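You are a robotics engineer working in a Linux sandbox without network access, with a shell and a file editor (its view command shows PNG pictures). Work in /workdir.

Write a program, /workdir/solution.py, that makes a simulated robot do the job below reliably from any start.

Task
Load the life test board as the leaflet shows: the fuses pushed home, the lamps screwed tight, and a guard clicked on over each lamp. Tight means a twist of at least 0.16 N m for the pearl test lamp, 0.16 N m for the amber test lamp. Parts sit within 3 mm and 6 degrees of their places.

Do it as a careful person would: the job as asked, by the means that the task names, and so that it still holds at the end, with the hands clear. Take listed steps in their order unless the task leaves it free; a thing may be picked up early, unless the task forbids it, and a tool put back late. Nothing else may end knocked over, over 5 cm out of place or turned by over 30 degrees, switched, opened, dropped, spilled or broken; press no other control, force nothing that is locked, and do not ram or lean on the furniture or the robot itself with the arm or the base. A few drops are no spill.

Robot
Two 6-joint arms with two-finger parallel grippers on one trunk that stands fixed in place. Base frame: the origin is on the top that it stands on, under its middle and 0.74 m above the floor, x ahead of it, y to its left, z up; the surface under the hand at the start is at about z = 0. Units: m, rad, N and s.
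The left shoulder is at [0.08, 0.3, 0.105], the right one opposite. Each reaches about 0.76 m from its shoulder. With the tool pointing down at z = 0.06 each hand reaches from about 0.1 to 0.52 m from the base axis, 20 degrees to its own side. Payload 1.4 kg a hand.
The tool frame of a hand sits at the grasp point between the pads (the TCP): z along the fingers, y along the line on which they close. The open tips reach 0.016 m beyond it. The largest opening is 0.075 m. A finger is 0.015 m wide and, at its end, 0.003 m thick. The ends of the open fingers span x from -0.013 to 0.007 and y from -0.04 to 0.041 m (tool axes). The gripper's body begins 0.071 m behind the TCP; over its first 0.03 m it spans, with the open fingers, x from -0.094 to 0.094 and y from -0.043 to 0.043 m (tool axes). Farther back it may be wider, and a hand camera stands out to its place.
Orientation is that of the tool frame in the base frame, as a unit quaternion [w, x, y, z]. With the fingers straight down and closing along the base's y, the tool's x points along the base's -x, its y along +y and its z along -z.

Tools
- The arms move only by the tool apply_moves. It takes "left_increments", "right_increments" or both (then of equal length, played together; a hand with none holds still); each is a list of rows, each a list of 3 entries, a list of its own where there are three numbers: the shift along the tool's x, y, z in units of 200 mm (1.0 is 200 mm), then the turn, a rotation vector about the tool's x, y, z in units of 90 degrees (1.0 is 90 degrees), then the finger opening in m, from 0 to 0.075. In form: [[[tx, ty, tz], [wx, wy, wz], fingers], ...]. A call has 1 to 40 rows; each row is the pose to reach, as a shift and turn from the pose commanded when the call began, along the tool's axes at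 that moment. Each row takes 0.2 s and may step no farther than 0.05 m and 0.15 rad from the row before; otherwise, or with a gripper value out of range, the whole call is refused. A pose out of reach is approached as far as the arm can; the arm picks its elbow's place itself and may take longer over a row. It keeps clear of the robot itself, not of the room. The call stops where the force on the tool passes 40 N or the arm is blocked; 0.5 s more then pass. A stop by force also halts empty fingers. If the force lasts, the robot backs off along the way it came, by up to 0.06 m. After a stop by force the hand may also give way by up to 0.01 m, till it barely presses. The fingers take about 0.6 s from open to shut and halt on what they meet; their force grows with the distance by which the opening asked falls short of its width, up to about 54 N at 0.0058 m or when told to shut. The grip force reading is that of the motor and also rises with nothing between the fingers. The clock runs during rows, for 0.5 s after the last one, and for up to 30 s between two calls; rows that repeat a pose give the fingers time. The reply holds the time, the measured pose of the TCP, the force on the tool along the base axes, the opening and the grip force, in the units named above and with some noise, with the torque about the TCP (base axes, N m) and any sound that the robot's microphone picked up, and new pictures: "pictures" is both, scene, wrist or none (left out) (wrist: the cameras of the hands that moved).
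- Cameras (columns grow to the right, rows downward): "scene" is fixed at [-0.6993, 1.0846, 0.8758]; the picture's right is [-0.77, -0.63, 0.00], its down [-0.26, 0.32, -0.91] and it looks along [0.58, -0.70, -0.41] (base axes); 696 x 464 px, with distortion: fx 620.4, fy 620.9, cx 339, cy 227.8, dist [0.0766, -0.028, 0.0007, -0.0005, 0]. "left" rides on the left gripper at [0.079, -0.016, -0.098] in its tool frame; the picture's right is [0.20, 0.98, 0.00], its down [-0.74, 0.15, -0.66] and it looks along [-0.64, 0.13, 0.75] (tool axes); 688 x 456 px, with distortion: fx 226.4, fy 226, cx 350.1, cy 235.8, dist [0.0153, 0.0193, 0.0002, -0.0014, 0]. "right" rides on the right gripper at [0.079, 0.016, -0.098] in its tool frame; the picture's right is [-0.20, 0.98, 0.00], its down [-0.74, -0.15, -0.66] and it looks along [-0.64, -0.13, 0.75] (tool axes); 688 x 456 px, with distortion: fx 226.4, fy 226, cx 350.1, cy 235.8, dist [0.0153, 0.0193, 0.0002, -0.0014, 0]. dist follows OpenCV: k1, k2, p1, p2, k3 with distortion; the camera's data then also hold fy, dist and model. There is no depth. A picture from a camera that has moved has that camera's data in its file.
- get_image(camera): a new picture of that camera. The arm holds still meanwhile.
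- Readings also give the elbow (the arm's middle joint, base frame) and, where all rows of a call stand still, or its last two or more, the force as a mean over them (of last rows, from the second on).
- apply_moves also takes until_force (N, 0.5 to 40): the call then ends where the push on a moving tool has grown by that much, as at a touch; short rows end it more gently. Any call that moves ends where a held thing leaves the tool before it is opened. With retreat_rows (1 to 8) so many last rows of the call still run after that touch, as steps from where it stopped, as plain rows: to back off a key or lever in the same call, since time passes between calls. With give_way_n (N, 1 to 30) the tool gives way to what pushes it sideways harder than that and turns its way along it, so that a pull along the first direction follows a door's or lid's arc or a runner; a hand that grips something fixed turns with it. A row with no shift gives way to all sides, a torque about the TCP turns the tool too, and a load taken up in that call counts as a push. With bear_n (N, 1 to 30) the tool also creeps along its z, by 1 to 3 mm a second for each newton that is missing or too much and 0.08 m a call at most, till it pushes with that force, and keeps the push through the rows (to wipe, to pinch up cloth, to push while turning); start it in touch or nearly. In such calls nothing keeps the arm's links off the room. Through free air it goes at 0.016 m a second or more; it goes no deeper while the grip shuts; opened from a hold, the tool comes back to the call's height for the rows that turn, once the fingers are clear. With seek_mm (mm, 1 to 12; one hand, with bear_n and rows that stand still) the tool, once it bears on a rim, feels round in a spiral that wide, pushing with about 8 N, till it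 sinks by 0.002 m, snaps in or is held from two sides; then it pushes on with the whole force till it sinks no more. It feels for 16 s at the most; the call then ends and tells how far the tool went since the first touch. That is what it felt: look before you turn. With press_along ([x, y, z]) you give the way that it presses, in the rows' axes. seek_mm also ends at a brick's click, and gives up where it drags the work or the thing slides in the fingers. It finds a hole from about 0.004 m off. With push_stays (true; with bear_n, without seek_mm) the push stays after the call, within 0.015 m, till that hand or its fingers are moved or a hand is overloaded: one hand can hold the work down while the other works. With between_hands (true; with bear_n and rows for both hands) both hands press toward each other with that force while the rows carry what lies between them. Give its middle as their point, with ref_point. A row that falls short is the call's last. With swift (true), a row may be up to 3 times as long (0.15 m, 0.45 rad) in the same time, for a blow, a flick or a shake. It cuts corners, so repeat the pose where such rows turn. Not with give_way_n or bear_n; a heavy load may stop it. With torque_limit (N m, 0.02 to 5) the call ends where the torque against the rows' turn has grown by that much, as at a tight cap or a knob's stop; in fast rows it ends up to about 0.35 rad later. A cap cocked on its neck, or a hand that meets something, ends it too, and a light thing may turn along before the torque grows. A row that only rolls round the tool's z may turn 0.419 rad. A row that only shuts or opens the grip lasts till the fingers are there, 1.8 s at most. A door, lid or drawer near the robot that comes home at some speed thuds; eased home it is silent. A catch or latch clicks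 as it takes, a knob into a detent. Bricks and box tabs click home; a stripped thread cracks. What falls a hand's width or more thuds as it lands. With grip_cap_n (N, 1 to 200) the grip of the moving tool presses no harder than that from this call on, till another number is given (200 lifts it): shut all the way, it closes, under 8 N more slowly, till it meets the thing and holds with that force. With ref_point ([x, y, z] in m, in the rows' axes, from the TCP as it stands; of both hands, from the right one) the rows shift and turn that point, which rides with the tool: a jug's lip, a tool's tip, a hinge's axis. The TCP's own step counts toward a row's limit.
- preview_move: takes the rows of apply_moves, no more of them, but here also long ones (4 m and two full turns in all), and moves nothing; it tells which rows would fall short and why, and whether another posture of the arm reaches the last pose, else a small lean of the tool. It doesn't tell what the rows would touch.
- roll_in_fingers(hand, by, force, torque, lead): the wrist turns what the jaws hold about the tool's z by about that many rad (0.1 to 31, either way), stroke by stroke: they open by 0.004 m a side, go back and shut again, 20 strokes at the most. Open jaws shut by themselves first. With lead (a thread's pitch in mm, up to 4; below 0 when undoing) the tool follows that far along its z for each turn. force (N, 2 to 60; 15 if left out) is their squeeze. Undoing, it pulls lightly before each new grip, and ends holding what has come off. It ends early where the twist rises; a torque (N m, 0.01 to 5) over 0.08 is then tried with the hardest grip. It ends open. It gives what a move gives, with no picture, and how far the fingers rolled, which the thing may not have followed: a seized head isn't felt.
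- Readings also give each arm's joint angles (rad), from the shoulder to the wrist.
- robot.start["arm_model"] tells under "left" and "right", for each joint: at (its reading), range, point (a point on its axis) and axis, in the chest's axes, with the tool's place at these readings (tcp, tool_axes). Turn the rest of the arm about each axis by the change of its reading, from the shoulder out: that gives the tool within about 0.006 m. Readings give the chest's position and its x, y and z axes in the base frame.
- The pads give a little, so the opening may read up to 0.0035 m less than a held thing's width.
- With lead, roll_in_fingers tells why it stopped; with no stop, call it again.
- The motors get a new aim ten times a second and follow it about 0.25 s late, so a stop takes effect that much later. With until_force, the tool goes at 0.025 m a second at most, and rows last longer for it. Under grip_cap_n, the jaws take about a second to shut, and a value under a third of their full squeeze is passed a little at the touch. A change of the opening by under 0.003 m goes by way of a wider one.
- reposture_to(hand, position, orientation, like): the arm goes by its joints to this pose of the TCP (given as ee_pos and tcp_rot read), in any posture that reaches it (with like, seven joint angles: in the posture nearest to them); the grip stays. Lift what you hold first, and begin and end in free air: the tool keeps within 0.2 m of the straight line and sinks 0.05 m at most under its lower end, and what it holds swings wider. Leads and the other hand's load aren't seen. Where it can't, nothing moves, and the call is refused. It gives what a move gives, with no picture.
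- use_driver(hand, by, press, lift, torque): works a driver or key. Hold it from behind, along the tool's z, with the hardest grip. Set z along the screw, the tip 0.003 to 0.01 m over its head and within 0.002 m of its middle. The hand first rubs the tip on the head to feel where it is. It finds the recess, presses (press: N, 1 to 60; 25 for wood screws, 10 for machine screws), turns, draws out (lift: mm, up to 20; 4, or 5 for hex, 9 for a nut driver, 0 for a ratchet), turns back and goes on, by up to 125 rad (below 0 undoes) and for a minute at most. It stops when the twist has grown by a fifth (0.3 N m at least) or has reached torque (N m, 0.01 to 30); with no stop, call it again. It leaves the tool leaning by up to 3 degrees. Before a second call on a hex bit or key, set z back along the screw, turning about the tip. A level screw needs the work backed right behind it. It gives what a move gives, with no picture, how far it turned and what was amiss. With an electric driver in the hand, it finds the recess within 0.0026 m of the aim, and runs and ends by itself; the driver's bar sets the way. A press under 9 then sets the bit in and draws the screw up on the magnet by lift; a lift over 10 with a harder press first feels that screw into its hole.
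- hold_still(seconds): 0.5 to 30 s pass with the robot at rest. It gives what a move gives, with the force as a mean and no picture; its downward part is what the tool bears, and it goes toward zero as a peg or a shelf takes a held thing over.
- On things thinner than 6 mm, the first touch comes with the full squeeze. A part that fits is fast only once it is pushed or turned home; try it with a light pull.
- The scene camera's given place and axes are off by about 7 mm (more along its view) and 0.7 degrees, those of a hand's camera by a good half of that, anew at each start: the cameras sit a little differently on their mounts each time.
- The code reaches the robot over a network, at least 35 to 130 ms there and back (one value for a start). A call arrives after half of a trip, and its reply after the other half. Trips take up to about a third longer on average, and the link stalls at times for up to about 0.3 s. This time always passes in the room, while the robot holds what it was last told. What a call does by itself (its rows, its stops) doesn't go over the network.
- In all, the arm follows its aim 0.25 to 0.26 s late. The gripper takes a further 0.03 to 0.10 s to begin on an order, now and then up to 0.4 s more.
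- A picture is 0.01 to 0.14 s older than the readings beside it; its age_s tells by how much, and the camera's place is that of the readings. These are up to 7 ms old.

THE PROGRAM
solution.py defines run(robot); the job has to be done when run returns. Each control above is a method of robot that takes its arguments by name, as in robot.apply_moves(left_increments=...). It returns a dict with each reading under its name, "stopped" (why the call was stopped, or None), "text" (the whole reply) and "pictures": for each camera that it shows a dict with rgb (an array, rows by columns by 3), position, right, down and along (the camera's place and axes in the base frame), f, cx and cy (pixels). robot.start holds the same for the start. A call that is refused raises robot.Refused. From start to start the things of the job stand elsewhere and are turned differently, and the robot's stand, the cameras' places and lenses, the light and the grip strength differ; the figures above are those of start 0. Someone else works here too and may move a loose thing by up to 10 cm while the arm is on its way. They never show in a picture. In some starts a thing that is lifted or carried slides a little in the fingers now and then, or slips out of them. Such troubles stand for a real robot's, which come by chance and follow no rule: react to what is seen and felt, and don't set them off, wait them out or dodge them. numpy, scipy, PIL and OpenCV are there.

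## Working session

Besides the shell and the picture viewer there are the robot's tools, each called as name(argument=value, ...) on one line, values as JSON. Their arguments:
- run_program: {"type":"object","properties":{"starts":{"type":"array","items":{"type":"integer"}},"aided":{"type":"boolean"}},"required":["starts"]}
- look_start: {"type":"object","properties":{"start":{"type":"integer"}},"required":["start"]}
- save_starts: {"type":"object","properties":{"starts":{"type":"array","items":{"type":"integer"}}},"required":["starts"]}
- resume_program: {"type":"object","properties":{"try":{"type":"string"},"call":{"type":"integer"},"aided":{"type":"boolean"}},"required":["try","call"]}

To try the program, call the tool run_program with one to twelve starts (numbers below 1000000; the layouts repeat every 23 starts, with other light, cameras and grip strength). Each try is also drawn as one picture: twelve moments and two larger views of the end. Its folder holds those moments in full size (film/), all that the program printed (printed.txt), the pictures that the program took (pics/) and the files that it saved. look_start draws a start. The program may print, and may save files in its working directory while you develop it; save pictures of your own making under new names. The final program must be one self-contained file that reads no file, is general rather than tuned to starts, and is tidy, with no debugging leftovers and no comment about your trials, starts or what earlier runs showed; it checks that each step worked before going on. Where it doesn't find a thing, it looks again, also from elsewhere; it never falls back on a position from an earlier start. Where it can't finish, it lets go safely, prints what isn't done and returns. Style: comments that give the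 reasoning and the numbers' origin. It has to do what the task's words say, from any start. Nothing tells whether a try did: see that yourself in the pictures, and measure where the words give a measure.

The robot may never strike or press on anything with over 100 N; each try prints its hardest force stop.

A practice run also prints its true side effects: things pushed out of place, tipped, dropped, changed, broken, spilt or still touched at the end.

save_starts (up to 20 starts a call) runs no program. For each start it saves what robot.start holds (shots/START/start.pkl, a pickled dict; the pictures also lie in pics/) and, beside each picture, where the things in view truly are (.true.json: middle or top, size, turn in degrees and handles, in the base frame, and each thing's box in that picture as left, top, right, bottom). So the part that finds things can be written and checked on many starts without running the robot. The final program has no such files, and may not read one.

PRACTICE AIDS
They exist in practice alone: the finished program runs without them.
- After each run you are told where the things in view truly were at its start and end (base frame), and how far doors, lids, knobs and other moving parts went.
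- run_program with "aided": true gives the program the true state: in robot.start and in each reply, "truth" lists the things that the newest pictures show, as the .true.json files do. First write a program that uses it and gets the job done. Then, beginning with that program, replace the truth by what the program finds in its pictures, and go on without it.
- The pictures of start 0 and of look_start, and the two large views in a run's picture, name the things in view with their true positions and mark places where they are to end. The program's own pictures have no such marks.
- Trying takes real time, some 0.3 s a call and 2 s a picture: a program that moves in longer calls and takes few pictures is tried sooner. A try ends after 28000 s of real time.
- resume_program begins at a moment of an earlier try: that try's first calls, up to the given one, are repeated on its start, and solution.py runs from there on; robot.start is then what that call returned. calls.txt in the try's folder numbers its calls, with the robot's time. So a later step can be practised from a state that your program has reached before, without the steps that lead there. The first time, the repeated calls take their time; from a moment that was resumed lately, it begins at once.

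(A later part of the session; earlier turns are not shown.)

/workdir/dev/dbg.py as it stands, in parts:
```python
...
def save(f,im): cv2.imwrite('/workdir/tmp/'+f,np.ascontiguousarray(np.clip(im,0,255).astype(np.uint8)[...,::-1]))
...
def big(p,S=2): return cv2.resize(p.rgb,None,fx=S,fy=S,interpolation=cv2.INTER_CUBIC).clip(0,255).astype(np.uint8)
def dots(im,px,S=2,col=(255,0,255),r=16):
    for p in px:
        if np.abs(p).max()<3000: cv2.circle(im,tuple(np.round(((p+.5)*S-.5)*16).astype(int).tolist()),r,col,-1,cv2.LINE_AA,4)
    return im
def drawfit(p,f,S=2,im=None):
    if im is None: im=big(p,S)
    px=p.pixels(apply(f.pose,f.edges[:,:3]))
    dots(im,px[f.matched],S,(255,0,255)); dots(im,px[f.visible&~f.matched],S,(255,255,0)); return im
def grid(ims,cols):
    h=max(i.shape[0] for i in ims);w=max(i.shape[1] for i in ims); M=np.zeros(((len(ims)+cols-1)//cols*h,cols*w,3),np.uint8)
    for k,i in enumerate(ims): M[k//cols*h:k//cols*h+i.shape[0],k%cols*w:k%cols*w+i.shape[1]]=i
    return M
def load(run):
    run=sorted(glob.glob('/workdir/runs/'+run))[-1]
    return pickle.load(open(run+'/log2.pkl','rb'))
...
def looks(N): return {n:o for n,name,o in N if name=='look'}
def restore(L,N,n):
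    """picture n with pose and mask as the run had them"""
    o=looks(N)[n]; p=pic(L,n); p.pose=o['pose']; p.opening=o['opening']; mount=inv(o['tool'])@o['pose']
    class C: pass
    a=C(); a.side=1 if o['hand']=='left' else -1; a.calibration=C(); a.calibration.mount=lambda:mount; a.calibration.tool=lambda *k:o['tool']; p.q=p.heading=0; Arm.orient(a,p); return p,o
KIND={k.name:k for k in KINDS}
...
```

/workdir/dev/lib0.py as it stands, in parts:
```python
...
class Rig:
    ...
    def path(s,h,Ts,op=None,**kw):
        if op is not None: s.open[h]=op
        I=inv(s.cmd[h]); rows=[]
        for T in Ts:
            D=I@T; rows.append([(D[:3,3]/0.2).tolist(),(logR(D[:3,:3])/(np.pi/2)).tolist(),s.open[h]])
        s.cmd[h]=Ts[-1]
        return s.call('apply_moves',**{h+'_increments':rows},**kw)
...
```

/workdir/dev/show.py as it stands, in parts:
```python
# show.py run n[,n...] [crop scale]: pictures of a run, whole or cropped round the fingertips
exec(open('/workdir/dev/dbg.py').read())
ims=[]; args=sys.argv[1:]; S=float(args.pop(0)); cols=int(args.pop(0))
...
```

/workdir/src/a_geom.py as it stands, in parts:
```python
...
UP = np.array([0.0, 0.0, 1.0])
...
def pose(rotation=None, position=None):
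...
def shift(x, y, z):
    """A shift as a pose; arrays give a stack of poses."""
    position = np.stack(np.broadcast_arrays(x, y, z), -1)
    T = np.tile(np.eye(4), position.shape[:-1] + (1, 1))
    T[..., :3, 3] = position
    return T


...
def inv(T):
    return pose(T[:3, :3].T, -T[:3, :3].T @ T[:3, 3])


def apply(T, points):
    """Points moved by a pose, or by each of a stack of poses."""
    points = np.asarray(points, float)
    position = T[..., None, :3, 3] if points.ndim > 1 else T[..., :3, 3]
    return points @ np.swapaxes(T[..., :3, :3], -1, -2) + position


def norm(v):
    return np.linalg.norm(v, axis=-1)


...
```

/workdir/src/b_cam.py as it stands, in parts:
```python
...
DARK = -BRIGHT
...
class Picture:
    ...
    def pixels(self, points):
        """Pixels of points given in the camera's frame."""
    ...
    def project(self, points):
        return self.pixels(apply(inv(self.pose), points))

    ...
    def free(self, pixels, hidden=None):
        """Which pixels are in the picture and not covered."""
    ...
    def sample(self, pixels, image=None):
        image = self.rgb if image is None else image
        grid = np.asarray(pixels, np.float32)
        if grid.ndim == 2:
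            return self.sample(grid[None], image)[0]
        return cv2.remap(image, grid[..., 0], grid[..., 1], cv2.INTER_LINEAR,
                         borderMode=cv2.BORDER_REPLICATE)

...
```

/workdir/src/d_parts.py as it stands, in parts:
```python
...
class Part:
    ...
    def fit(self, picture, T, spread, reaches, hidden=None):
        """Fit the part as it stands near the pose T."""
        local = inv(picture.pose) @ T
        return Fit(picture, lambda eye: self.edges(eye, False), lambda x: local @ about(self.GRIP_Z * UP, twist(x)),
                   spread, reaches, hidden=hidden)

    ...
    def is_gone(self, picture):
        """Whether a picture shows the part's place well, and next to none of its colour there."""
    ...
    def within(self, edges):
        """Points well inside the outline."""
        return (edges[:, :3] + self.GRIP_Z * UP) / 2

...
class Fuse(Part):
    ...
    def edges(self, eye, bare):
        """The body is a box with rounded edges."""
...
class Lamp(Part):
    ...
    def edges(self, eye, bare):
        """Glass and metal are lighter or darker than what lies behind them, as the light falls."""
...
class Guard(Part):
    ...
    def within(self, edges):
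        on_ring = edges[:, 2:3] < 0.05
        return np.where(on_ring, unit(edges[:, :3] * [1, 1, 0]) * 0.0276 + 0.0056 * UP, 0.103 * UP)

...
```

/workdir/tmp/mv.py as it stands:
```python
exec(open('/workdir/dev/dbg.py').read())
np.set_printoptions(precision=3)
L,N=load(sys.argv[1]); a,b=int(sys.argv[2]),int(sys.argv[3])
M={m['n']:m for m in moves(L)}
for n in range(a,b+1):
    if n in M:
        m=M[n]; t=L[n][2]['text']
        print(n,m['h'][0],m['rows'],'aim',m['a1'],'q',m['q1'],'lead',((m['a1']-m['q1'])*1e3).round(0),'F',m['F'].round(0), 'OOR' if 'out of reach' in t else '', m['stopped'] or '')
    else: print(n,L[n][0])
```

```bash
cd /workdir && for p in "7 30" "17 30" "10 51" "4 51"; do set -- $p; echo "== $1"; awk -F'[][ ]' -v a=$2 '$2>=a-3 && $2<=a' runs/016_start$1/trace.txt | grep -v settle| cut -c1-170; done; cat dev/show.py; cat > tmp/g.py <<'E'
exec(open('/workdir/dev/dbg.py').read())
ims=[]
for s,n in((7,30),(17,30),(10,51),(4,51)):
    L,N=load('016_start%d'%s); p,o=restore(L,N,n); im=big(p,1)
    im[p.hidden>0]=im[p.hidden>0]*0.7+[60,0,0]
    for name,col,T,st in o['parts']:
        if st is None:
            part=KIND[name](col,T)
            if part.is_gone(p):
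                local=inv(p.pose)@T; w=p.pixels(apply(local,part.within(part.edges(inv(local)[:3,3],False)))); dots(im,w,1); print(s,name,col,T[:3,3],norm(local[:3,3]),p.free(w).mean(),p.sample(w).mean(0))
    ims.append(im)
save('m.png',grid(ims,2))
E
python3 tmp/g.py
```

```text
== 7
[28 67s]    <preview_move> {'left hand would fall short': 'row 5, 6, 7, 8 (row 5: joint 6 at its end (1 is at the shoulder); short by 0.054 m and 3.107 rad; another postu
[30 73s]    board left (333, 0.96) [-0.5 -1.   0.4] [-0.1 -0.  -0.1]
[30 73s]    GONE blue fuse [166.1 165. ] 3.53 False
[30 73s]    locate red fuse 29 0.85 [-0.   0.1  0.2] [ 0.1 -0.1 -0. ] TRUE [0.154, 0.121, 0.023] err [ 0.3 -0.   0.6] tilt 0/0.1 yaw -19/-17.4
== 17
[28 65s]    <preview_move> {'every row is in reach': ''}
[30 71s]    board left (258, 0.96) [-1.8 -1.1 -0.5] [ 0.  -0.1 -0.2]
[30 71s]    GONE blue fuse [180.7  38.7] 2.83 False
[30 71s]    locate red fuse 31 0.91 [-0.   0.1  0.2] [ 0.  -0.1  0.1] TRUE [0.184, -0.01, 0.023] err [ 0.2 -0.5  0.5] tilt 0/0.1 yaw 5/6.2
== 10
[48 86s]    board right (287, 0.98) [ 0.3 -0.9 -0.6] [-0.1 -0.1 -0.1]
[48 86s]    locate blue fuse 34 1.0 [-0.6  0.1  1.4] [ 0.   0.1 -0.1] TRUE [0.264, -0.36, 0.042] err [-0.6  0.1  1.4] tilt 0/0.1 yaw 0/-0.1
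[48 86s] PLAN 4 right red fuse [ 148.1 -130.6] yaw 90 tilt 0 to 3 [ 242.4 -287.4] cost 4.5
[49 86s]    <preview_move> {'every row is in reach': ''}
[51 90s]    board right (250, 0.97) [ 0.  -0.2  0.3] [-0.1 -0.1  0.1]
[51 90s]    GONE red fuse [ 121.7 -222.2] 2.44 False
[51 90s]    locate red fuse 34 1.0 [ 0.   0.1 -0.1] [-0.  -0.2 -0. ] TRUE [0.164, -0.127, 0.023] err [ 0.1 -0.2 -0.3] tilt 0/0.2 yaw -14/-14.0
== 4
[48 97s]    board left (193, 0.98) [ 1.1 -1.   0.6] [-0.1 -0.2 -0.1]
[48 97s]    locate red fuse 34 1.0 [ 0.2  0.1 -0.1] [ 0.1 -0.2  0.6] TRUE [0.264, 0.26, 0.042] err [ 0.2  0.1 -0.1] tilt 0/0.2 yaw 0/0.6
[48 97s] PLAN 2 left blue fuse [152.5 119.5] yaw 0 tilt 0 to 1 [266.9 164.7] cost 4.3
[49 97s]    <preview_move> {'every row is in reach': ''}
[51 101s]    board left (262, 0.96) [0.1 0.6 0.3] [-0.1 -0.   0.1]
[51 101s]    NEW guard [348.5 417.2] 0.43
[51 101s]    GONE guard [310.  354.9] 2.01 True
[51 101s]    locate blue fuse 34 1.0 [-0.3 -0.1  0.7] [0.  0.1 0.2] TRUE [0.154, 0.125, 0.023] err [-1.3 -0.1  2.1] tilt 0/0.1 yaw 3/3.0
# show.py run n[,n...] [crop scale]: pictures of a run, whole or cropped round the fingertips
exec(open('/workdir/dev/dbg.py').read())
ims=[]; args=sys.argv[1:]; S=float(args.pop(0)); cols=int(args.pop(0))
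for a in args:
    run,ns=a.split(':'); L,N=load(run)
    for n in ns.split(','):
        n=int(n)
        while not L[n][2].get('pictures'): n-=1
        p=pic(L,n); im=big(p,S)
        if S>1: cy,cx=int(215*S),int(345*S); im=np.ascontiguousarray(im[max(cy-190,0):cy+190,cx-220:cx+220])
        cv2.putText(im,'%s:%d'%(run[-2:],n),(3,14),0,.5,(255,255,0)); ims.append(im)
save('m.png',grid(ims,cols))
7 fuse blue [0.1661 0.165  0.0059] 0.18743211065019727 1.0 [183.1447 177.2118 196.9709]
17 fuse blue [0.1807 0.0387 0.0056] 0.19527654932991556 1.0 [187.0857 193.4267 220.4259]
10 fuse red [ 0.1217 -0.2222  0.0053] 0.19628659017953143 0.6470588235294118 [227.9615 155.8756 150.6581]
```

View /workdir/tmp/m.png

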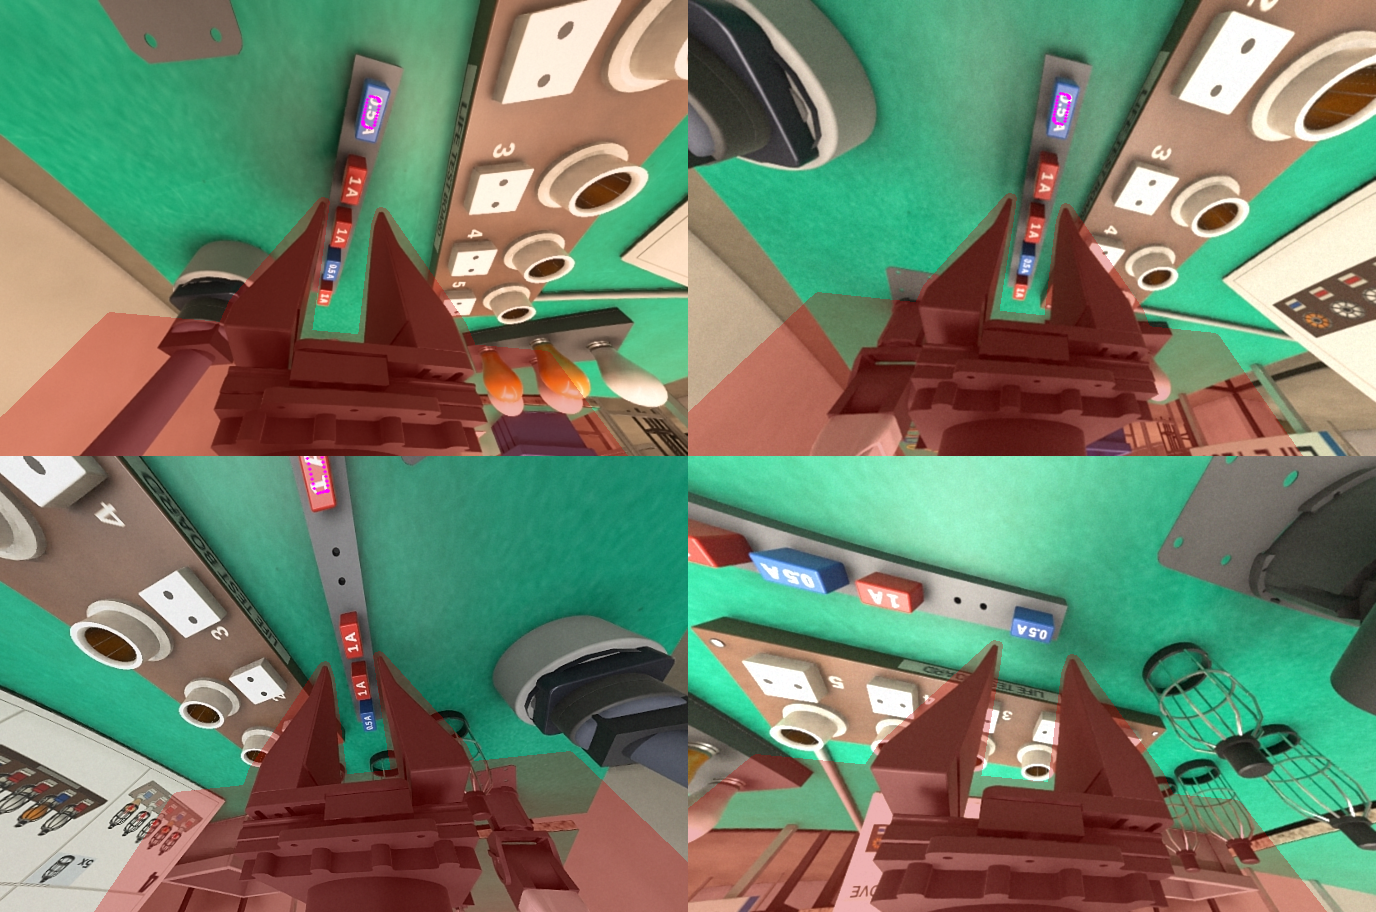

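```bash
cd /workdir && awk -F'[][ ]' '$2>=752 && $2<=772' runs/016_start13/trace.txt | grep -v "settle\|board"| cut -c1-250; python3 tmp/mv.py 016_start13 764 768 | cut -c1-220; grep -h "BARRED\|MISHAP\|robot's body" runs/016_start10/trace.txt | cut -c1-330 | head -8; python3 dev/show.py 1 2 016_start13:766 016_start10:616; ls runs/016_start13 runs/016_start13/film
```

```text
[753 1302s]    locate guard 60 0.7 [ 0.3 -0.3  0.1] [ 0.1 -0.2  0. ] TRUE [0.324, 0.18, 0.079] err [ 0.5 -0.2  0.1] tilt 0/0.2 yaw -33/0.0
[753 1302s] PLAN 1 left guard [151.2 268.8] yaw -60 tilt 10 to None [  60. -140.] cost 16.2
[754 1302s]    <preview_move> {'every row is in reach': ''}
[756 1306s]    locate guard 52 0.6 [-0.1  0.2  0.3] [ 0.   0.1 -0. ] TRUE [0.161, 0.283, 0.057] err [ 0.1 -0.1  1. ] tilt 0/0.1 yaw -18/1.6
[758 1308s]    locate guard 63 0.74 [-1.2  0.3  0.4] [ 0.2 -0.2  0. ] TRUE [0.161, 0.283, 0.057] err [-0.8  0.3  1.5] tilt 0/0.3 yaw -18/1.6
[765 1317s]    gripped 0.0167 [-0.4 -0.6 -0.2] [ 4. -1.  3.]
[766 1319s]    lifted 1.3797073949441963 -1.318305766662059 0.0167 [-0.3  0.9 -2.6]
[767 1319s]    <preview_move> {'left hand would fall short': 'row 5, 6, 7, 8 (row 5: the arm would meet the other arm; short by 0.052 m and 0.07 rad; no clear posture reaches the last pose from here; it does with the tool turned by [-0.227, -0.122, 0
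[768 1326s]    <apply_moves> {'left hand out of reach, approached as far as the arm can': 'row 30 (row 30: the arm would meet the other arm; short by 0.012 m and 0.0 rad)'}
[770 1326s]    hold guard 71 0.89 [-0.1 -0.4  0.6] [ 1.1  1.3 -0.1] TRUE [0.089, -0.095, 0.133] err [0.3 0.5 0.5] tilt 1/1.5 yaw -64/-43.5
[771 1327s]    <apply_moves> {'left hand out of reach, approached as far as the arm can': 'row 1 (row 1: the arm would meet the other arm; short by 0.005 m and 0.0 rad)'}
764 l 1 aim [-0.331 -0.788  2.059  1.598  0.125  0.694] q [-0.322 -0.775  2.047  1.602  0.133  0.697] lead [ -9. -14.  12.  -4.  -8.  -3.] F [-2. -0. -0.]  
765 l 1 aim [-0.331 -0.788  2.059  1.598  0.125  0.694] q [-0.322 -0.775  2.047  1.602  0.133  0.697] lead [ -9. -14.  12.  -4.  -8.  -3.] F [-0. -1. -0.]  
766 l 4 aim [-0.32  -0.757  1.996  1.642  0.126  0.698] q [-0.324 -0.746  2.003  1.623  0.134  0.695] lead [  4. -11.  -7.  18.  -8.   2.] F [-0.  1. -3.]  
767 preview_move
768 l 35 aim [-1.573  0.739  0.466  1.636  0.054  0.246] q [-1.556  0.566  0.513  1.729  0.062  0.267] lead [-17. 172. -47. -93.  -8. -21.] F [ 0.  4. -3.] OOR 
[93 143s]    <preview_move> {'right hand would fall short': "row 6 (row 6: the arm would meet the robot's body; short by 0.015 m and 0.0 rad; another posture of the arm reaches the last pose)"}
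[93 143s]    BARRED [ 0.4 -0.3  2.3  1.4 -0.1  0.7]
[94 143s]    <preview_move> {'right hand would fall short': "row 5, 6, 7, 8 (row 5: the arm would meet the robot's body; short by 0.014 m and 0.017 rad; another posture of the arm reaches the last pose)"}
[94 143s]    BARRED [ 0.5 -0.5  2.3  1.3 -0.   0.8]
[95 143s]    <preview_move> {'right hand would fall short': "row 5, 6, 7, 8 (row 5: the arm would meet the robot's body; short by 0.024 m and 0.035 rad; no clear posture reaches the last pose from here; it does with the tool turned by [-0.244, 0.087, -0.035] rad about the base axes)"}
[95 143s]    BARRED [ 0.7 -0.7  2.3  1.3  0.1  1. ]
[95 143s] MISHAP no hand can bring a red fuse to station 1
[96 146s] MISHAP no hand can bring a red fuse to station 1
runs/016_start13:
calls.txt
film
film.png
log2.pkl
pics
printed.txt
solution.py
trace.txt

runs/016_start13/film:
00_0s.png
01_44s.png
02_108s.png
03_155s.png
04_218s.png
05_307s.png
06_479s.png
07_675s.png
08_840s.png
09_985s.png
10_1224s.png
11_1404s.png
```

View /workdir/runs/016_start13/film/11_1404s.png

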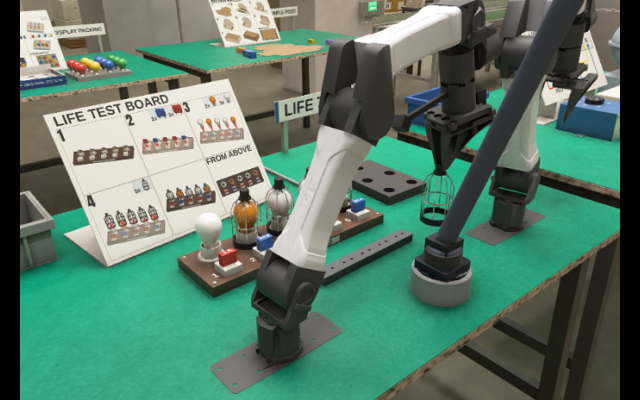

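```bash
cd /workdir && ls runs/016_start10/film; cat dev/t_plan.py; cat tmp/sp.py; python3 - <<'E'
import pickle,numpy as np
L=pickle.load(open('/workdir/dev/layouts.pkl','rb'))
print(type(L), L[10] if not isinstance(L,dict) else L[10])
E
```

```text
00_0s.png
01_42s.png
02_76s.png
03_114s.png
04_162s.png
05_243s.png
06_319s.png
07_461s.png
08_645s.png
09_843s.png
10_936s.png
11_1064s.png
exec(open('/workdir/dev/dbg.py').read())
np.set_printoptions(precision=0)
LAY=pickle.load(open('/workdir/dev/layouts.pkl','rb'))
out=[]
note=lambda *a:None
def make(k):
    class R: start=pickle.load(open('/workdir/shots/%d/start.pkl'%k,'rb'))
    b=Bench(R); T=LAY[k]
    for t in T:
        for kind in KINDS:
            if t['name'].endswith(kind.name):
                p=kind('black' if kind is Guard else t['name'].split()[0],shift(*t['centre'][:2],kind.REST_Z)@turn('z',0 if kind.ROUND else (t['yaw']+90)*DEG)); b.parts.append(p); b.racks+=p.rack()
    known={14:.1,12:-.2,0:-.2,3:-.2,8:-.2,9:-.2,1:-.1,18:-.1,5:0,4:.1,7:.1,13:.1,20:.1,6:.15,11:.15,22:.15,15:.2,2:.3}
    y=np.mean([p.pose[1,3] for p in b.loose(Fuse)])-.04
    Y=known.get(k,min([-.2,-.1,0,.1,.15,.2,.3],key=lambda v:abs(v-y)))
    b.board=shift(.3,Y,0); b.bare_mat=np.array([[x,y,0] for x in np.arange(.06,.4,.03) for y in np.arange(-.8,.8,.03)])
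    return b,Y
def balls(part,hold,opening): return np.vstack([gripper_balls(opening),[np.r_[apply(hold,z*UP),r] for z,r in part.BALLS]])
if __name__=='__main__':
  for k in map(int,sys.argv[1:]):
    b,Y=make(k); t0=time.time(); print('layout',k,Y)
    for a in b.arms: a.q=b.lookout(a,*PARKING)
    for kind in KINDS:
        home=np.mean([p.pose[:3,3] for p in b.loose(kind)],0); line=[]
        for st in sorted(range(5),key=lambda s:-norm(b.seat(kind,s)[:3,3]-home)):
            txt='%d:'%(st+1)
            try:
                while b.part_at(kind,st) is None:
                    parts=[p for p in b.parts if p.colour==kind.COLOURS[st] and not p.done]
                    if not parts: raise Mishap('none')
                    c=[]; note=lambda *a:c.append(a[-1][5:])
                    arm,part,grasp,spot=plan_transfer(b,kind,st,parts)
                    sp=b.space(arm); r1=sp.route(arm.q,sp.way_out(part.pose@grasp)[-1],gripper_balls(part.opening(grasp)))
                    sp=b.space(arm,part); tools=spot.pose@turn('z',part.YAWS if part.ROUND else np.zeros(1))@grasp
                    tool=tools[sp.access(tools,part.opening(grasp),spot.rise).argmin()]
                    r2=sp.route(arm.joints(shift(0,0,part.rise)@part.pose@grasp),arm.joints_leaning(shift(0,0,spot.rise+.012)@tool,inv(grasp)[:3,3]),balls(part,inv(grasp),part.width(grasp)))
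                    txt+='%s y%d t%d c%s r%s%s%s '%(arm.hand[0],round(yaw_of(grasp)/DEG),round(180-tilt_of(grasp)/DEG),c[-1],'X' if r1 is None else len(r1),'X' if r2 is None else len(r2),'' if spot.station==st else ' via %s'%(spot.pose[:2,3]*100 if spot.station is None else spot.station+1))
                    part.pose,part.rise,part.station=spot.pose,spot.rise,spot.station; part.waiting=spot.station!=st; arm.q=sp.way_out(tool)[-1]
                    o=b.arms[arm is b.arms[0]]; o.q=b.lookout(o,*PARKING)
                part=b.part_at(kind,st); part.done=True
                if kind is Lamp:
                    arm,yaws=plan_strokes(b,part); txt+='S%s%d'%(arm.hand[0],round((yaws[0]-yaws[-1])/DEG)); part.pose=shift(0,0,-.009)@part.pose
            except Mishap as e: txt+='FAIL '+str(e)[:20]
            line.append(txt)
        print('  ',' | '.join(line))
    print('   %.0fs'%(time.time()-t0))
import re
for l in open('/workdir/tmp/plan.txt'):
    if l.startswith('layout'): print('\n'+l.strip(),end=' ')
    for x in l.split('|'):
        m=re.search(r'c(\d+\.\d)',x); s=re.search(r'S[lr](\d+)',x)
        if ('FAIL' in x and 'none' not in x) or 'X' in x or 'via' in x or (m and float(m[1])>6) or (s and int(s[1])<200): print('|',x.strip(),end=' ')
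<class 'dict'> [{'name': 'red fuse', 'centre': [0.175, -0.081, 0.023], 'size': [0.03, 0.014, 0.036], 'yaw': -104.0, 'tilt': 0, 'foot_top_z': [0.005, 0.041], 'box': [361, 308, 382, 328]}, {'name': 'blue fuse', 'centre': [0.152, -0.174, 0.023], 'size': [0.03, 0.014, 0.036], 'yaw': -104.0, 'tilt': 0, 'foot_top_z': [0.005, 0.041], 'box': [413, 296, 428, 315]}, {'name': 'red fuse', 'centre': [0.164, -0.127, 0.023], 'size': [0.03, 0.014, 0.036], 'yaw': -104.0, 'tilt': 0, 'foot_top_z': [0.005, 0.041], 'box': [387, 301, 409, 322]}, {'name': 'blue fuse', 'centre': [0.187, -0.034, 0.023], 'size': [0.03, 0.014, 0.036], 'yaw': -104.0, 'tilt': 0, 'foot_top_z': [0.005, 0.041], 'box': [333, 314, 355, 336]}, {'name': 'pearl test lamp', 'centre': [0.392, -0.552, 0.049], 'size': [0.049, 0.049, 0.088], 'yaw': -91.0, 'tilt': 0, 'foot_top_z': [0.005, 0.093], 'box': [444, 193, 466, 225]}, {'name': 'amber test lamp', 'centre': [0.319, -0.475, 0.049], 'size': [0.049, 0.049, 0.088], 'yaw': -91.0, 'tilt': 0, 'foot_top_z': [0.005, 0.093], 'box': [448, 207, 462, 234]}, {'name': 'pearl test lamp', 'centre': [0.468, -0.515, 0.049], 'size': [0.049, 0.049, 0.088], 'yaw': -91.0, 'tilt': 0, 'foot_top_z': [0.005, 0.093], 'box': [408, 189, 430, 221]}, {'name': 'pearl test lamp', 'centre': [0.317, -0.551, 0.049], 'size': [0.049, 0.049, 0.088], 'yaw': -91.0, 'tilt': 0, 'foot_top_z': [0.005, 0.093]}, {'name': 'amber test lamp', 'centre': [0.394, -0.476, 0.049], 'size': [0.049, 0.049, 0.088], 'yaw': -91.0, 'tilt': 0, 'foot_top_z': [0.005, 0.093], 'box': [421, 200, 444, 233]}, {'name': 'wire guard', 'centre': [0.172, 0.189, 0.057], 'size': [0.059, 0.059, 0.114], 'yaw': -93.0, 'tilt': 0, 'foot_top_z': [0.0, 0.114], 'box': [193, 320, 243, 419]}, {'name': 'wire guard', 'centre': [0.113, 0.057, 0.057], 'size': [0.059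, 0.059, 0.114], 'yaw': -61.0, 'tilt': 0, 'foot_top_z': [0.0, 0.114], 'box': [307, 305, 350, 399]}, {'name': 'wire guard', 'centre': [0.208, 0.108, 0.057], 'size': [0.059, 0.059, 0.114], 'yaw': -88.0, 'tilt': 0, 'foot_top_z': [0.0, 0.114], 'box': [234, 292, 279, 382]}, {'name': 'wire guard', 'centre': [0.306, 0.089, 0.057], 'size': [0.059, 0.059, 0.114], 'yaw': -79.0, 'tilt': 0, 'foot_top_z': [0.0, 0.114], 'box': [208, 268, 251, 349]}, {'name': 'wire guard', 'centre': [0.447, 0.119, 0.057], 'size': [0.059, 0.059, 0.114], 'yaw': -73.0, 'tilt': 0, 'foot_top_z': [0.0, 0.114], 'box': [156, 248, 188, 321]}, {'name': 'small parts crate', 'centre': [0.62, 0.28, 0.045], 'size': [0.24, 0.17, 0.09], 'yaw': -91.0, 'tilt': 0, 'foot_top_z': [0.0, 0.09], 'box': [-26, 234, 105, 344]}, {'name': 'lamp holding block', 'centre': [0.393, -0.514, 0.012], 'size': [0.13, 0.205, 0.023], 'yaw': -91.0, 'tilt': 0, 'foot_top_z': [0.0, 0.023], 'box': [390, 216, 499, 250]}, {'name': 'red fuse', 'centre': [0.141, -0.221, 0.023], 'size': [0.03, 0.014, 0.036], 'yaw': -104.0, 'tilt': 0, 'foot_top_z': [0.005, 0.041], 'box': [319, 286, 334, 301]}, {'name': 'fuse holding strip', 'centre': [0.164, -0.127, 0.009], 'size': [0.24, 0.03, 0.017], 'yaw': -104.0, 'tilt': 0, 'foot_top_z': [0.0, 0.017], 'box': [252, 270, 314, 313]}]
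```

```bash
cd /workdir && grep -h -B2 "MISHAP" runs/016_start19/trace.txt | grep -v settle | cut -c1-170 | head -20; cat > tmp/g.py <<'E'
exec(open('/workdir/dev/dbg.py').read())
import re
ims=[]; sh={}
for d in sorted(glob.glob('/workdir/runs/016_*')):
    for l in open(d+'/trace.txt'):
        m=re.match(r'\[(\d+) .*(locate|hold) (?:\w+ )?(fuse|lamp|guard) (\d+) ([\d.]+)',l)
        if m: sh.setdefault((m[2],m[3]),[]).append((float(m[5]),int(m[4]),os.path.basename(d),int(m[1])))
for k,v in sh.items(): print(k,len(v),np.percentile([a[0] for a in v],[0,2,10,50]),np.percentile([a[1] for a in v],[0,2,10,50]))
for k in (('locate','guard'),('hold','guard')):
  for s,c,run,n in sorted(sh[k])[:3]:
    L,N=load(run); p,o=restore(L,N,n)
    if k[0]=='hold': g=Guard('black',o['tool']@o['held'][2])
    else: g=min((Guard('black',T) for name,col,T,st in o['parts'] if name=='guard'),key=lambda g:norm(g.grip_point-o['tool'][:3,3]))
    f=g.fit(p,g.pose,[0.005,0.005,0.003,0.01,0.01,0.1],(10,6,4,3,2),p.hidden_between); print(k,s,run,n,f.share)
    im=drawfit(p,f,2.5); c=(p.project(apply(g.pose,0.06*UP))*2.5).astype(int); ims.append(im[max(c[1]-190,0):c[1]+190,c[0]-200:c[0]+200])
save('m.png',grid(ims,3))
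E
python3 tmp/g.py
```

```text
[311 554s] MISHAP the right hand does not get to its place
--
[689 1214s]    board left (90, 0.93) [0.1 0.  0.8] [-0.3 -0.1 -0.2]
[689 1214s]    locate guard 43 0.54 [-4.3 -1.1  2. ] [0.1 0.9 0. ] TRUE [0.294, 0.193, 0.057] err [-2.4  0.7  1.2] tilt 0/0.9 yaw 35/-1.1
[689 1214s] MISHAP the guard is not where it was
--
[726 1269s]    slid? 44 0.55 24.0 | 50 0.62 31.2
[726 1269s]    hold guard 44 0.55 [ 0.3 -0.  -0.4] [-0.5  0.2  0.2] TRUE [0.323, -0.02, 0.182] err [ 1.3  0.1 -0.2] tilt 1/1.0 yaw -86/-89.5
[726 1269s] MISHAP the guard does not show in the hand
--
[748 1299s]    board left (65, 0.97) [ 0.3  0.7 -0.3] [ 0.1 -0.1 -0. ]
[748 1299s]    locate guard 44 0.51 [-0.2  0.1  0.4] [ 1.4  1.  -0.1] TRUE [0.294, 0.193, 0.057] err [-0.   1.4  0.4] tilt 0/1.7 yaw 35/-1.2
[748 1299s] MISHAP the guard is not between the fingers
--
[752 1303s]    board left (99, 1.0) [-0.2 -0.6  0.5] [-0.2  0.  -0.1]
[752 1303s]    locate guard 42 0.49 [-1.5  0.6  0.5] [ 1.   0.7 -0.3] TRUE [0.294, 0.193, 0.057] err [-1.1  1.6  0.4] tilt 0/1.3 yaw 35/-1.4
[752 1303s] MISHAP the guard is not where it was
('locate', 'fuse') 176 [0.62 0.68 0.74 1.  ] [21. 23. 25. 34.]
('hold', 'fuse') 120 [0.82 0.86 0.91 1.  ] [18. 18. 20. 21.]
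('locate', 'lamp') 380 [0.68 0.72 0.78 0.88] [25. 28. 32. 36.]
('hold', 'lamp') 135 [0.6    0.6736 0.75   0.83  ] [40.   45.04 50.   54.  ]
('locate', 'guard') 155 [0.49   0.5908 0.63   0.73  ] [42.  47.4 54.  63. ]
('hold', 'guard') 114 [0.55  0.6   0.703 0.81 ] [44.  48.  55.3 65. ]
('locate', 'guard') 0.49 016_start19 752 0.6511627906976745
('locate', 'guard') 0.51 016_start19 748 0.5
('locate', 'guard') 0.54 016_start19 689 0.5316455696202531
('hold', 'guard') 0.55 016_start19 726 0.6125
('hold', 'guard') 0.57 016_start7 662 0.3037974683544304
('hold', 'guard') 0.6 016_start19 730 0.6375
```

View /workdir/tmp/m.png

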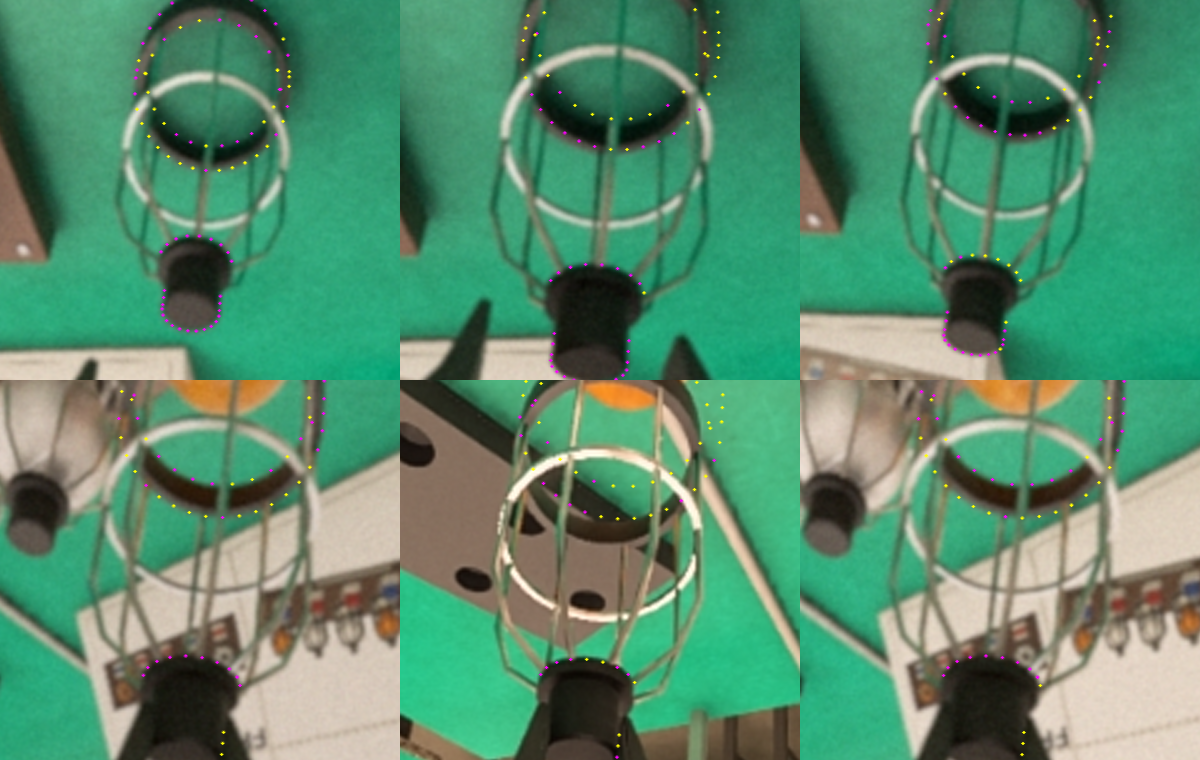

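```bash
cd /workdir && cat > tmp/g.py <<'E'
exec(open('/workdir/dev/dbg.py').read())
np.set_printoptions(precision=2)
import re
COLS=[DARK,[0,-1,0],[.3,-1,0],[.5,-1,0],[0.3,-0.8,-0.3]]
R={}
_e=Guard.edges
for d in sorted(glob.glob('/workdir/runs/016_*')):
    L,N=load(os.path.basename(d)); LK=looks(N)
    for l in open(d+'/trace.txt'):
        m=re.match(r'\[(\d+) .*(locate|hold) guard (\d+) ([\d.]+).*TRUE (\[.*?\]) err',l)
        if not m: continue
        n=int(m[1]); p,o=restore(L,N,n); true=np.array(eval(m[5]))
        if m[2]=='hold': g=Guard('black',o['tool']@o['held'][2])
        else: g=min((Guard('black',T) for name,col,T,st in o['parts'] if name=='guard'),key=lambda g:norm(g.grip_point-o['tool'][:3,3]))
        for i,c in enumerate(COLS):
            def e(s,eye,bare):
                E=_e(s,eye,bare); E[:,9:]=c; return E
            Guard.edges=e
            f=g.fit(p,g.pose,[0.005,0.005,0.003,0.01,0.01,0.1] if m[2]=='locate' else [.001,.001,.001,.03,.03,.01],(10,6,4,3,2),p.hidden_between)
            W=shift(.3,round(o['board'][1,3]*20)/20,0)@inv(o['board'])@p.pose@f.pose
            R.setdefault((m[2],true[2]>0.07,i),[]).append((f.share,norm((apply(W,[0,0,.057])-true)[:2])*1e3))
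for k,v in sorted(R.items()): v=np.array(v); print(k,len(v),np.percentile(v[:,0],[0,3,10,50]),np.percentile(v[:,1],[50,90,97]))
E
OMP_NUM_THREADS=1 python3 tmp/g.py
```

```text
('hold', np.False_, 0) 1 [0.85 0.85 0.85 0.85] [1.19 1.19 1.19]
('hold', np.False_, 1) 1 [0.85 0.85 0.85 0.85] [1.18 1.18 1.18]
('hold', np.False_, 2) 1 [0.87 0.87 0.87 0.87] [1.16 1.16 1.16]
('hold', np.False_, 3) 1 [0.87 0.87 0.87 0.87] [1.15 1.15 1.15]
('hold', np.False_, 4) 1 [0.86 0.86 0.86 0.86] [1.17 1.17 1.17]
('hold', np.True_, 0) 113 [0.16 0.56 0.69 0.81] [0.69 2.03 3.2 ]
('hold', np.True_, 1) 113 [0.19 0.61 0.72 0.84] [0.71 2.03 3.19]
('hold', np.True_, 2) 113 [0.11 0.61 0.73 0.84] [0.73 2.01 3.2 ]
('hold', np.True_, 3) 113 [0.21 0.54 0.67 0.81] [0.71 1.97 2.91]
('hold', np.True_, 4) 113 [0.17 0.56 0.71 0.82] [0.71 2.02 3.18]
('locate', np.False_, 0) 109 [0.5  0.58 0.65 0.77] [1.4  2.75 4.09]
('locate', np.False_, 1) 109 [0.5  0.72 0.77 0.84] [1.37 2.65 4.  ]
('locate', np.False_, 2) 109 [0.62 0.74 0.8  0.84] [1.35 2.59 3.4 ]
('locate', np.False_, 3) 109 [0.58 0.77 0.8  0.85] [1.35 2.61 3.43]
('locate', np.False_, 4) 109 [0.49 0.75 0.79 0.84] [1.38 2.59 3.38]
('locate', np.True_, 0) 46 [0.59 0.6  0.62 0.67] [0.76 1.57 2.  ]
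('locate', np.True_, 1) 46 [0.56 0.59 0.62 0.67] [0.75 1.63 1.98]
('locate', np.True_, 2) 46 [0.56 0.59 0.61 0.66] [0.75 1.53 2.01]
('locate', np.True_, 3) 46 [0.51 0.57 0.58 0.63] [0.82 1.53 2.01]
('locate', np.True_, 4) 46 [0.54 0.59 0.63 0.66] [0.76 1.58 2.03]
```

```bash
cd /workdir && for d in runs/01[3-6]_*; do awk -F'[][ ]' -v d=$d '$2>47 && /NEW|not where/ {print d, $0}' $d/trace.txt; done | cut -c1-120; cat > tmp/g.py <<'E'
exec(open('/workdir/dev/dbg.py').read())
for d in sorted(glob.glob('/workdir/runs/01[4-6]_*')):
    L,N=load(os.path.basename(d)); seen={}
    for n,(name,kw,r) in enumerate(L):
        if not r.get('pictures'): continue
        for t in r.get('truth') or []:
            rest={'fuse':.023,'lamp':.049,'uard':.057}.get(t['name'][-4:])
            if rest and abs(t['centre'][2]-rest)>.002: continue
            l=seen.setdefault(t['name'].split()[-1],[])
            if all(norm(np.array(t['centre'])-c)>.004 for c,_ in l): l.append((np.array(t['centre']),n))
    print(d[-12:],{k:[(c[:2].tolist(),n) for c,n in v[(5 if k in('fuse','lamp','guard') else 1):]] for k,v in seen.items() if len(v)>(5 if k in('fuse','lamp','guard') else 1)})
print(seen.keys())
E
python3 tmp/g.py | cut -c1-200
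```

```text
runs/013_start0 [498 1009s] MISHAP the guard is not where it was
runs/013_start1 [457 871s]    NEW guard [ 37.4 102.5] 0.32
runs/013_start1 [457 871s] MISHAP the guard is not where it was
runs/013_start1 [572 1060s]    NEW guard [264.4 276. ] 0.22
runs/013_start4 [162 290s] MISHAP the pearl lamp is not where it was
runs/013_start4 [165 296s] MISHAP the pearl lamp is not where it was
runs/013_start4 [168 301s] MISHAP the pearl lamp is not where it was
runs/013_start4 [171 306s] MISHAP the pearl lamp is not where it was
runs/013_start4 [174 311s] MISHAP the pearl lamp is not where it was
runs/014_start2 [70 128s]    NEW guard [356.4 613.4] 0.52
runs/014_start2 [70 128s] MISHAP the guard is not where it was
runs/014_start2 [131 220s] MISHAP the guard is not where it was
runs/014_start3 [103 188s] MISHAP the guard is not where it was
runs/014_start3 [122 221s]    NEW pearl lamp [ 446.8 -567.9] 1.01
runs/014_start3 [172 307s]    NEW pearl lamp [ 383.1 -614.3] 1.0
runs/014_start5 [92 152s] MISHAP the guard is not where it was
runs/014_start5 [111 186s] MISHAP the guard is not where it was
runs/014_start5 [129 214s]    NEW guard [128.8 421.3] 0.37
runs/014_start5 [129 214s] MISHAP the guard is not where it was
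runs/014_start5 [131 218s] MISHAP the guard is not where it was
runs/014_start5 [154 259s]    NEW guard [119.3 163.7] 0.31
runs/014_start8 [93 166s]    NEW pearl lamp [ 383.8 -562.7] 0.91
runs/014_start8 [93 166s]    NEW pearl lamp [ 296.8 -635. ] 0.86
runs/014_start8 [93 166s] MISHAP the guard is not where it was
runs/014_start8 [96 172s]    NEW pearl lamp [ 297.3 -582.4] 0.62
runs/014_start8 [155 273s]    NEW pearl lamp [ 219.3 -566.3] 0.93
runs/014_start8 <run_path>.Mishap: the pearl lamp is not where it was
runs/014_start9 [102 173s]    NEW guard [259.4 232. ] 0.43
runs/016_start10 [74 121s]    NEW red fuse [ 122.  -222.3] 0.91
runs/016_start17 [91 160s]    NEW blue fuse [180.8  38.5] 0.68
runs/016_start19 [689 1214s] MISHAP the guard is not where it was
runs/016_start19 [752 1303s] MISHAP the guard is not where it was
runs/016_start4 [51 101s]    NEW guard [348.5 417.2] 0.43
runs/016_start7 [57 116s]    NEW blue fuse [167.  166.5] 1.0
s/014_start2 {'guard': [([0.142, 0.553], 38), ([0.251, 0.683], 52), ([0.225, 0.578], 70), ([0.364, 0.608], 70), ([0.359, 0.612], 72), ([0.098, 0.664], 143)]}
s/014_start3 {'guard': [([0.218, 0.209], 55), ([0.246, 0.048], 63), ([0.422, 0.022], 95), ([0.251, 0.239], 114), ([0.248, 0.042], 138), ([0.409, 0.112], 149), ([0.418, 0.027], 172)]}
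s/014_start5 {'guard': [([0.107, 0.154], 60), ([0.364, 0.3], 68), ([0.11, 0.415], 92), ([0.359, 0.295], 129)]}
s/014_start6 {}
s/014_start8 {'guard': [([0.137, 0.073], 39), ([0.105, 0.162], 88), ([0.303, 0.069], 104), ([0.439, 0.134], 133)]}
s/014_start9 {'guard': [([0.118, 0.134], 39), ([0.121, 0.142], 44), ([0.241, 0.105], 55), ([0.235, 0.108], 60), ([0.261, 0.225], 68), ([0.26, 0.229], 71)]}
s/015_start5 {}
s/015_start9 {}
s/016_start0 {'guard': [([0.224, 0.246], 645)]}
s/016_start1 {'guard': [([0.117, 0.129], 706)]}
/016_start10 {}
/016_start12 {}
/016_start13 {}
/016_start14 {}
/016_start16 {}
/016_start17 {}
/016_start19 {}
/016_start21 {}
s/016_start4 {'guard': [([0.324, 0.436], 30)]}
s/016_start7 {}
dict_keys(['fuse', 'lamp', 'guard', 'block', 'leaflet', 'strip'])
```

```bash
cd /workdir && python3 - <<'E'
import pickle,numpy as np
L=pickle.load(open('/workdir/dev/layouts.pkl','rb'))
for k in sorted(L):
    T=L[k]; y=[t['centre'][1] for t in T if t['name'].endswith('strip')]
    print(k,np.round(y,2),[(t['name'].split()[-1],t['centre'],t['size'],t['yaw']) for t in T if not t['name'].endswith(('fuse','lamp','guard','strip','block'))])
E
grep -h -B1 -m5 " twist" runs/016_start1/trace.txt | head -8; for d in runs/016_*; do grep -h "stroke\|twist" $d/trace.txt | awk '/stroke/{s=$5-$4; f=1} /twist/{if(f)printf "%.1f ",s; f=0}'; done
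```

```text
0 [] [('crate', [0.62, 0.28, 0.045], [0.24, 0.17, 0.09], -91.0)]
1 [] [('crate', [0.62, 0.38, 0.045], [0.24, 0.17, 0.09], -91.0)]
2 [0.33] [('leaflet', [0.582, 0.377, 0.133], [0.42, 0.193, 0.265], -92.0)]
3 [] [('crate', [0.62, 0.28, 0.045], [0.24, 0.17, 0.09], -91.0)]
4 [] [('leaflet', [0.606, 0.172, 0.133], [0.42, 0.193, 0.265], -82.0), ('crate', [0.62, 0.58, 0.045], [0.24, 0.17, 0.09], -91.0)]
5 [] [('leaflet', [0.579, 0.099, 0.133], [0.42, 0.193, 0.265], -98.0)]
6 [] [('leaflet', [0.489, 0.21, 0.133], [0.42, 0.193, 0.265], -89.0)]
7 [] [('leaflet', [0.541, 0.184, 0.133], [0.42, 0.193, 0.265], -91.0)]
8 [] [('crate', [0.62, 0.28, 0.045], [0.24, 0.17, 0.09], -91.0)]
9 [] [('leaflet', [0.523, -0.15, 0.133], [0.42, 0.193, 0.265], -87.0)]
10 [-0.13] [('crate', [0.62, 0.28, 0.045], [0.24, 0.17, 0.09], -91.0)]
11 [0.13] [('leaflet', [0.553, 0.257, 0.133], [0.42, 0.193, 0.265], -84.0), ('crate', [0.62, 0.63, 0.045], [0.24, 0.17, 0.09], -91.0)]
12 [] [('crate', [0.62, 0.28, 0.045], [0.24, 0.17, 0.09], -91.0), ('leaflet', [0.555, -0.075, 0.133], [0.42, 0.193, 0.265], -89.0)]
13 [] [('leaflet', [0.565, 0.21, 0.133], [0.42, 0.193, 0.265], -84.0)]
14 [0.02] [('leaflet', [0.54, 0.212, 0.133], [0.42, 0.193, 0.265], -88.0)]
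15 [0.14] [('leaflet', [0.593, 0.324, 0.133], [0.42, 0.193, 0.265], -91.0)]
16 [] [('crate', [0.62, 0.58, 0.045], [0.24, 0.17, 0.09], -91.0)]
17 [] [('leaflet', [0.557, 0.104, 0.133], [0.42, 0.193, 0.265], -92.0), ('crate', [0.62, 0.48, 0.045], [0.24, 0.17, 0.09], -91.0)]
18 [] []
19 [] [('crate', [0.62, 0.38, 0.045], [0.24, 0.17, 0.09], -91.0)]
20 [] [('leaflet', [0.595, 0.196, 0.133], [0.42, 0.193, 0.265], -97.0)]
21 [0.19] [('leaflet', [0.572, 0.206, 0.133], [0.42, 0.193, 0.265], -90.0)]
22 [0.12] [('leaflet', [0.57, 0.201, 0.133], [0.42, 0.193, 0.265], -81.0), ('crate', [0.62, 0.63, 0.045], [0.24, 0.17, 0.09], -91.0)]
[206 363s]    stroke 3.33 5.7 [-0.  -0.  -0.1] [-0.2  0.2 -0.4]
[207 364s]    twist -116.1 0.11
[208 365s]    twist -116.4 0.26
[209 366s]    twist -117.2 0.19
[210 367s]    twist -118.7 0.22
[211 368s]    twist -119.8 0.24
2.2 2.2 2.3 2.4 1.2 1.1 2.1 2.1 2.3 2.3 2.4 2.3 2.8 2.8 1.8 1.8 1.8 1.8 2.2 2.2 1.9 1.9 2.1 2.1 1.1 1.0 1.6 1.6 1.7 1.6 1.8 1.8 12.4 4.5 1.5 1.5 1.4 1.4 3.2 3.1 1.0 0.9 1.9 1.7 1.7 1.6 2.3 2.3 1.5 1.3 4.6 1.8 1.8 1.8 1.8 2.5 2.4 3.7 3.6 3.1 3.0 1.9 1.8 1.8 1.7 0.3 0.2 2.5 2.5 1.2 1.1 2.0 2.0 2.9 2.8 4.1 1.7 1.6 3.9 2.0 1.9 1.6 1.5 3.0 3.0 1.5 1.5 2.8 2.8 1.5 1.6 2.0 1.9 3.0 3.0 1.1 1.2 2.4 2.4 1.5 1.4 18.2 13.7 3.0 1.1 1.1 1.9 1.8 2.0 1.9 2.6 2.5 1.7 1.7 
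```

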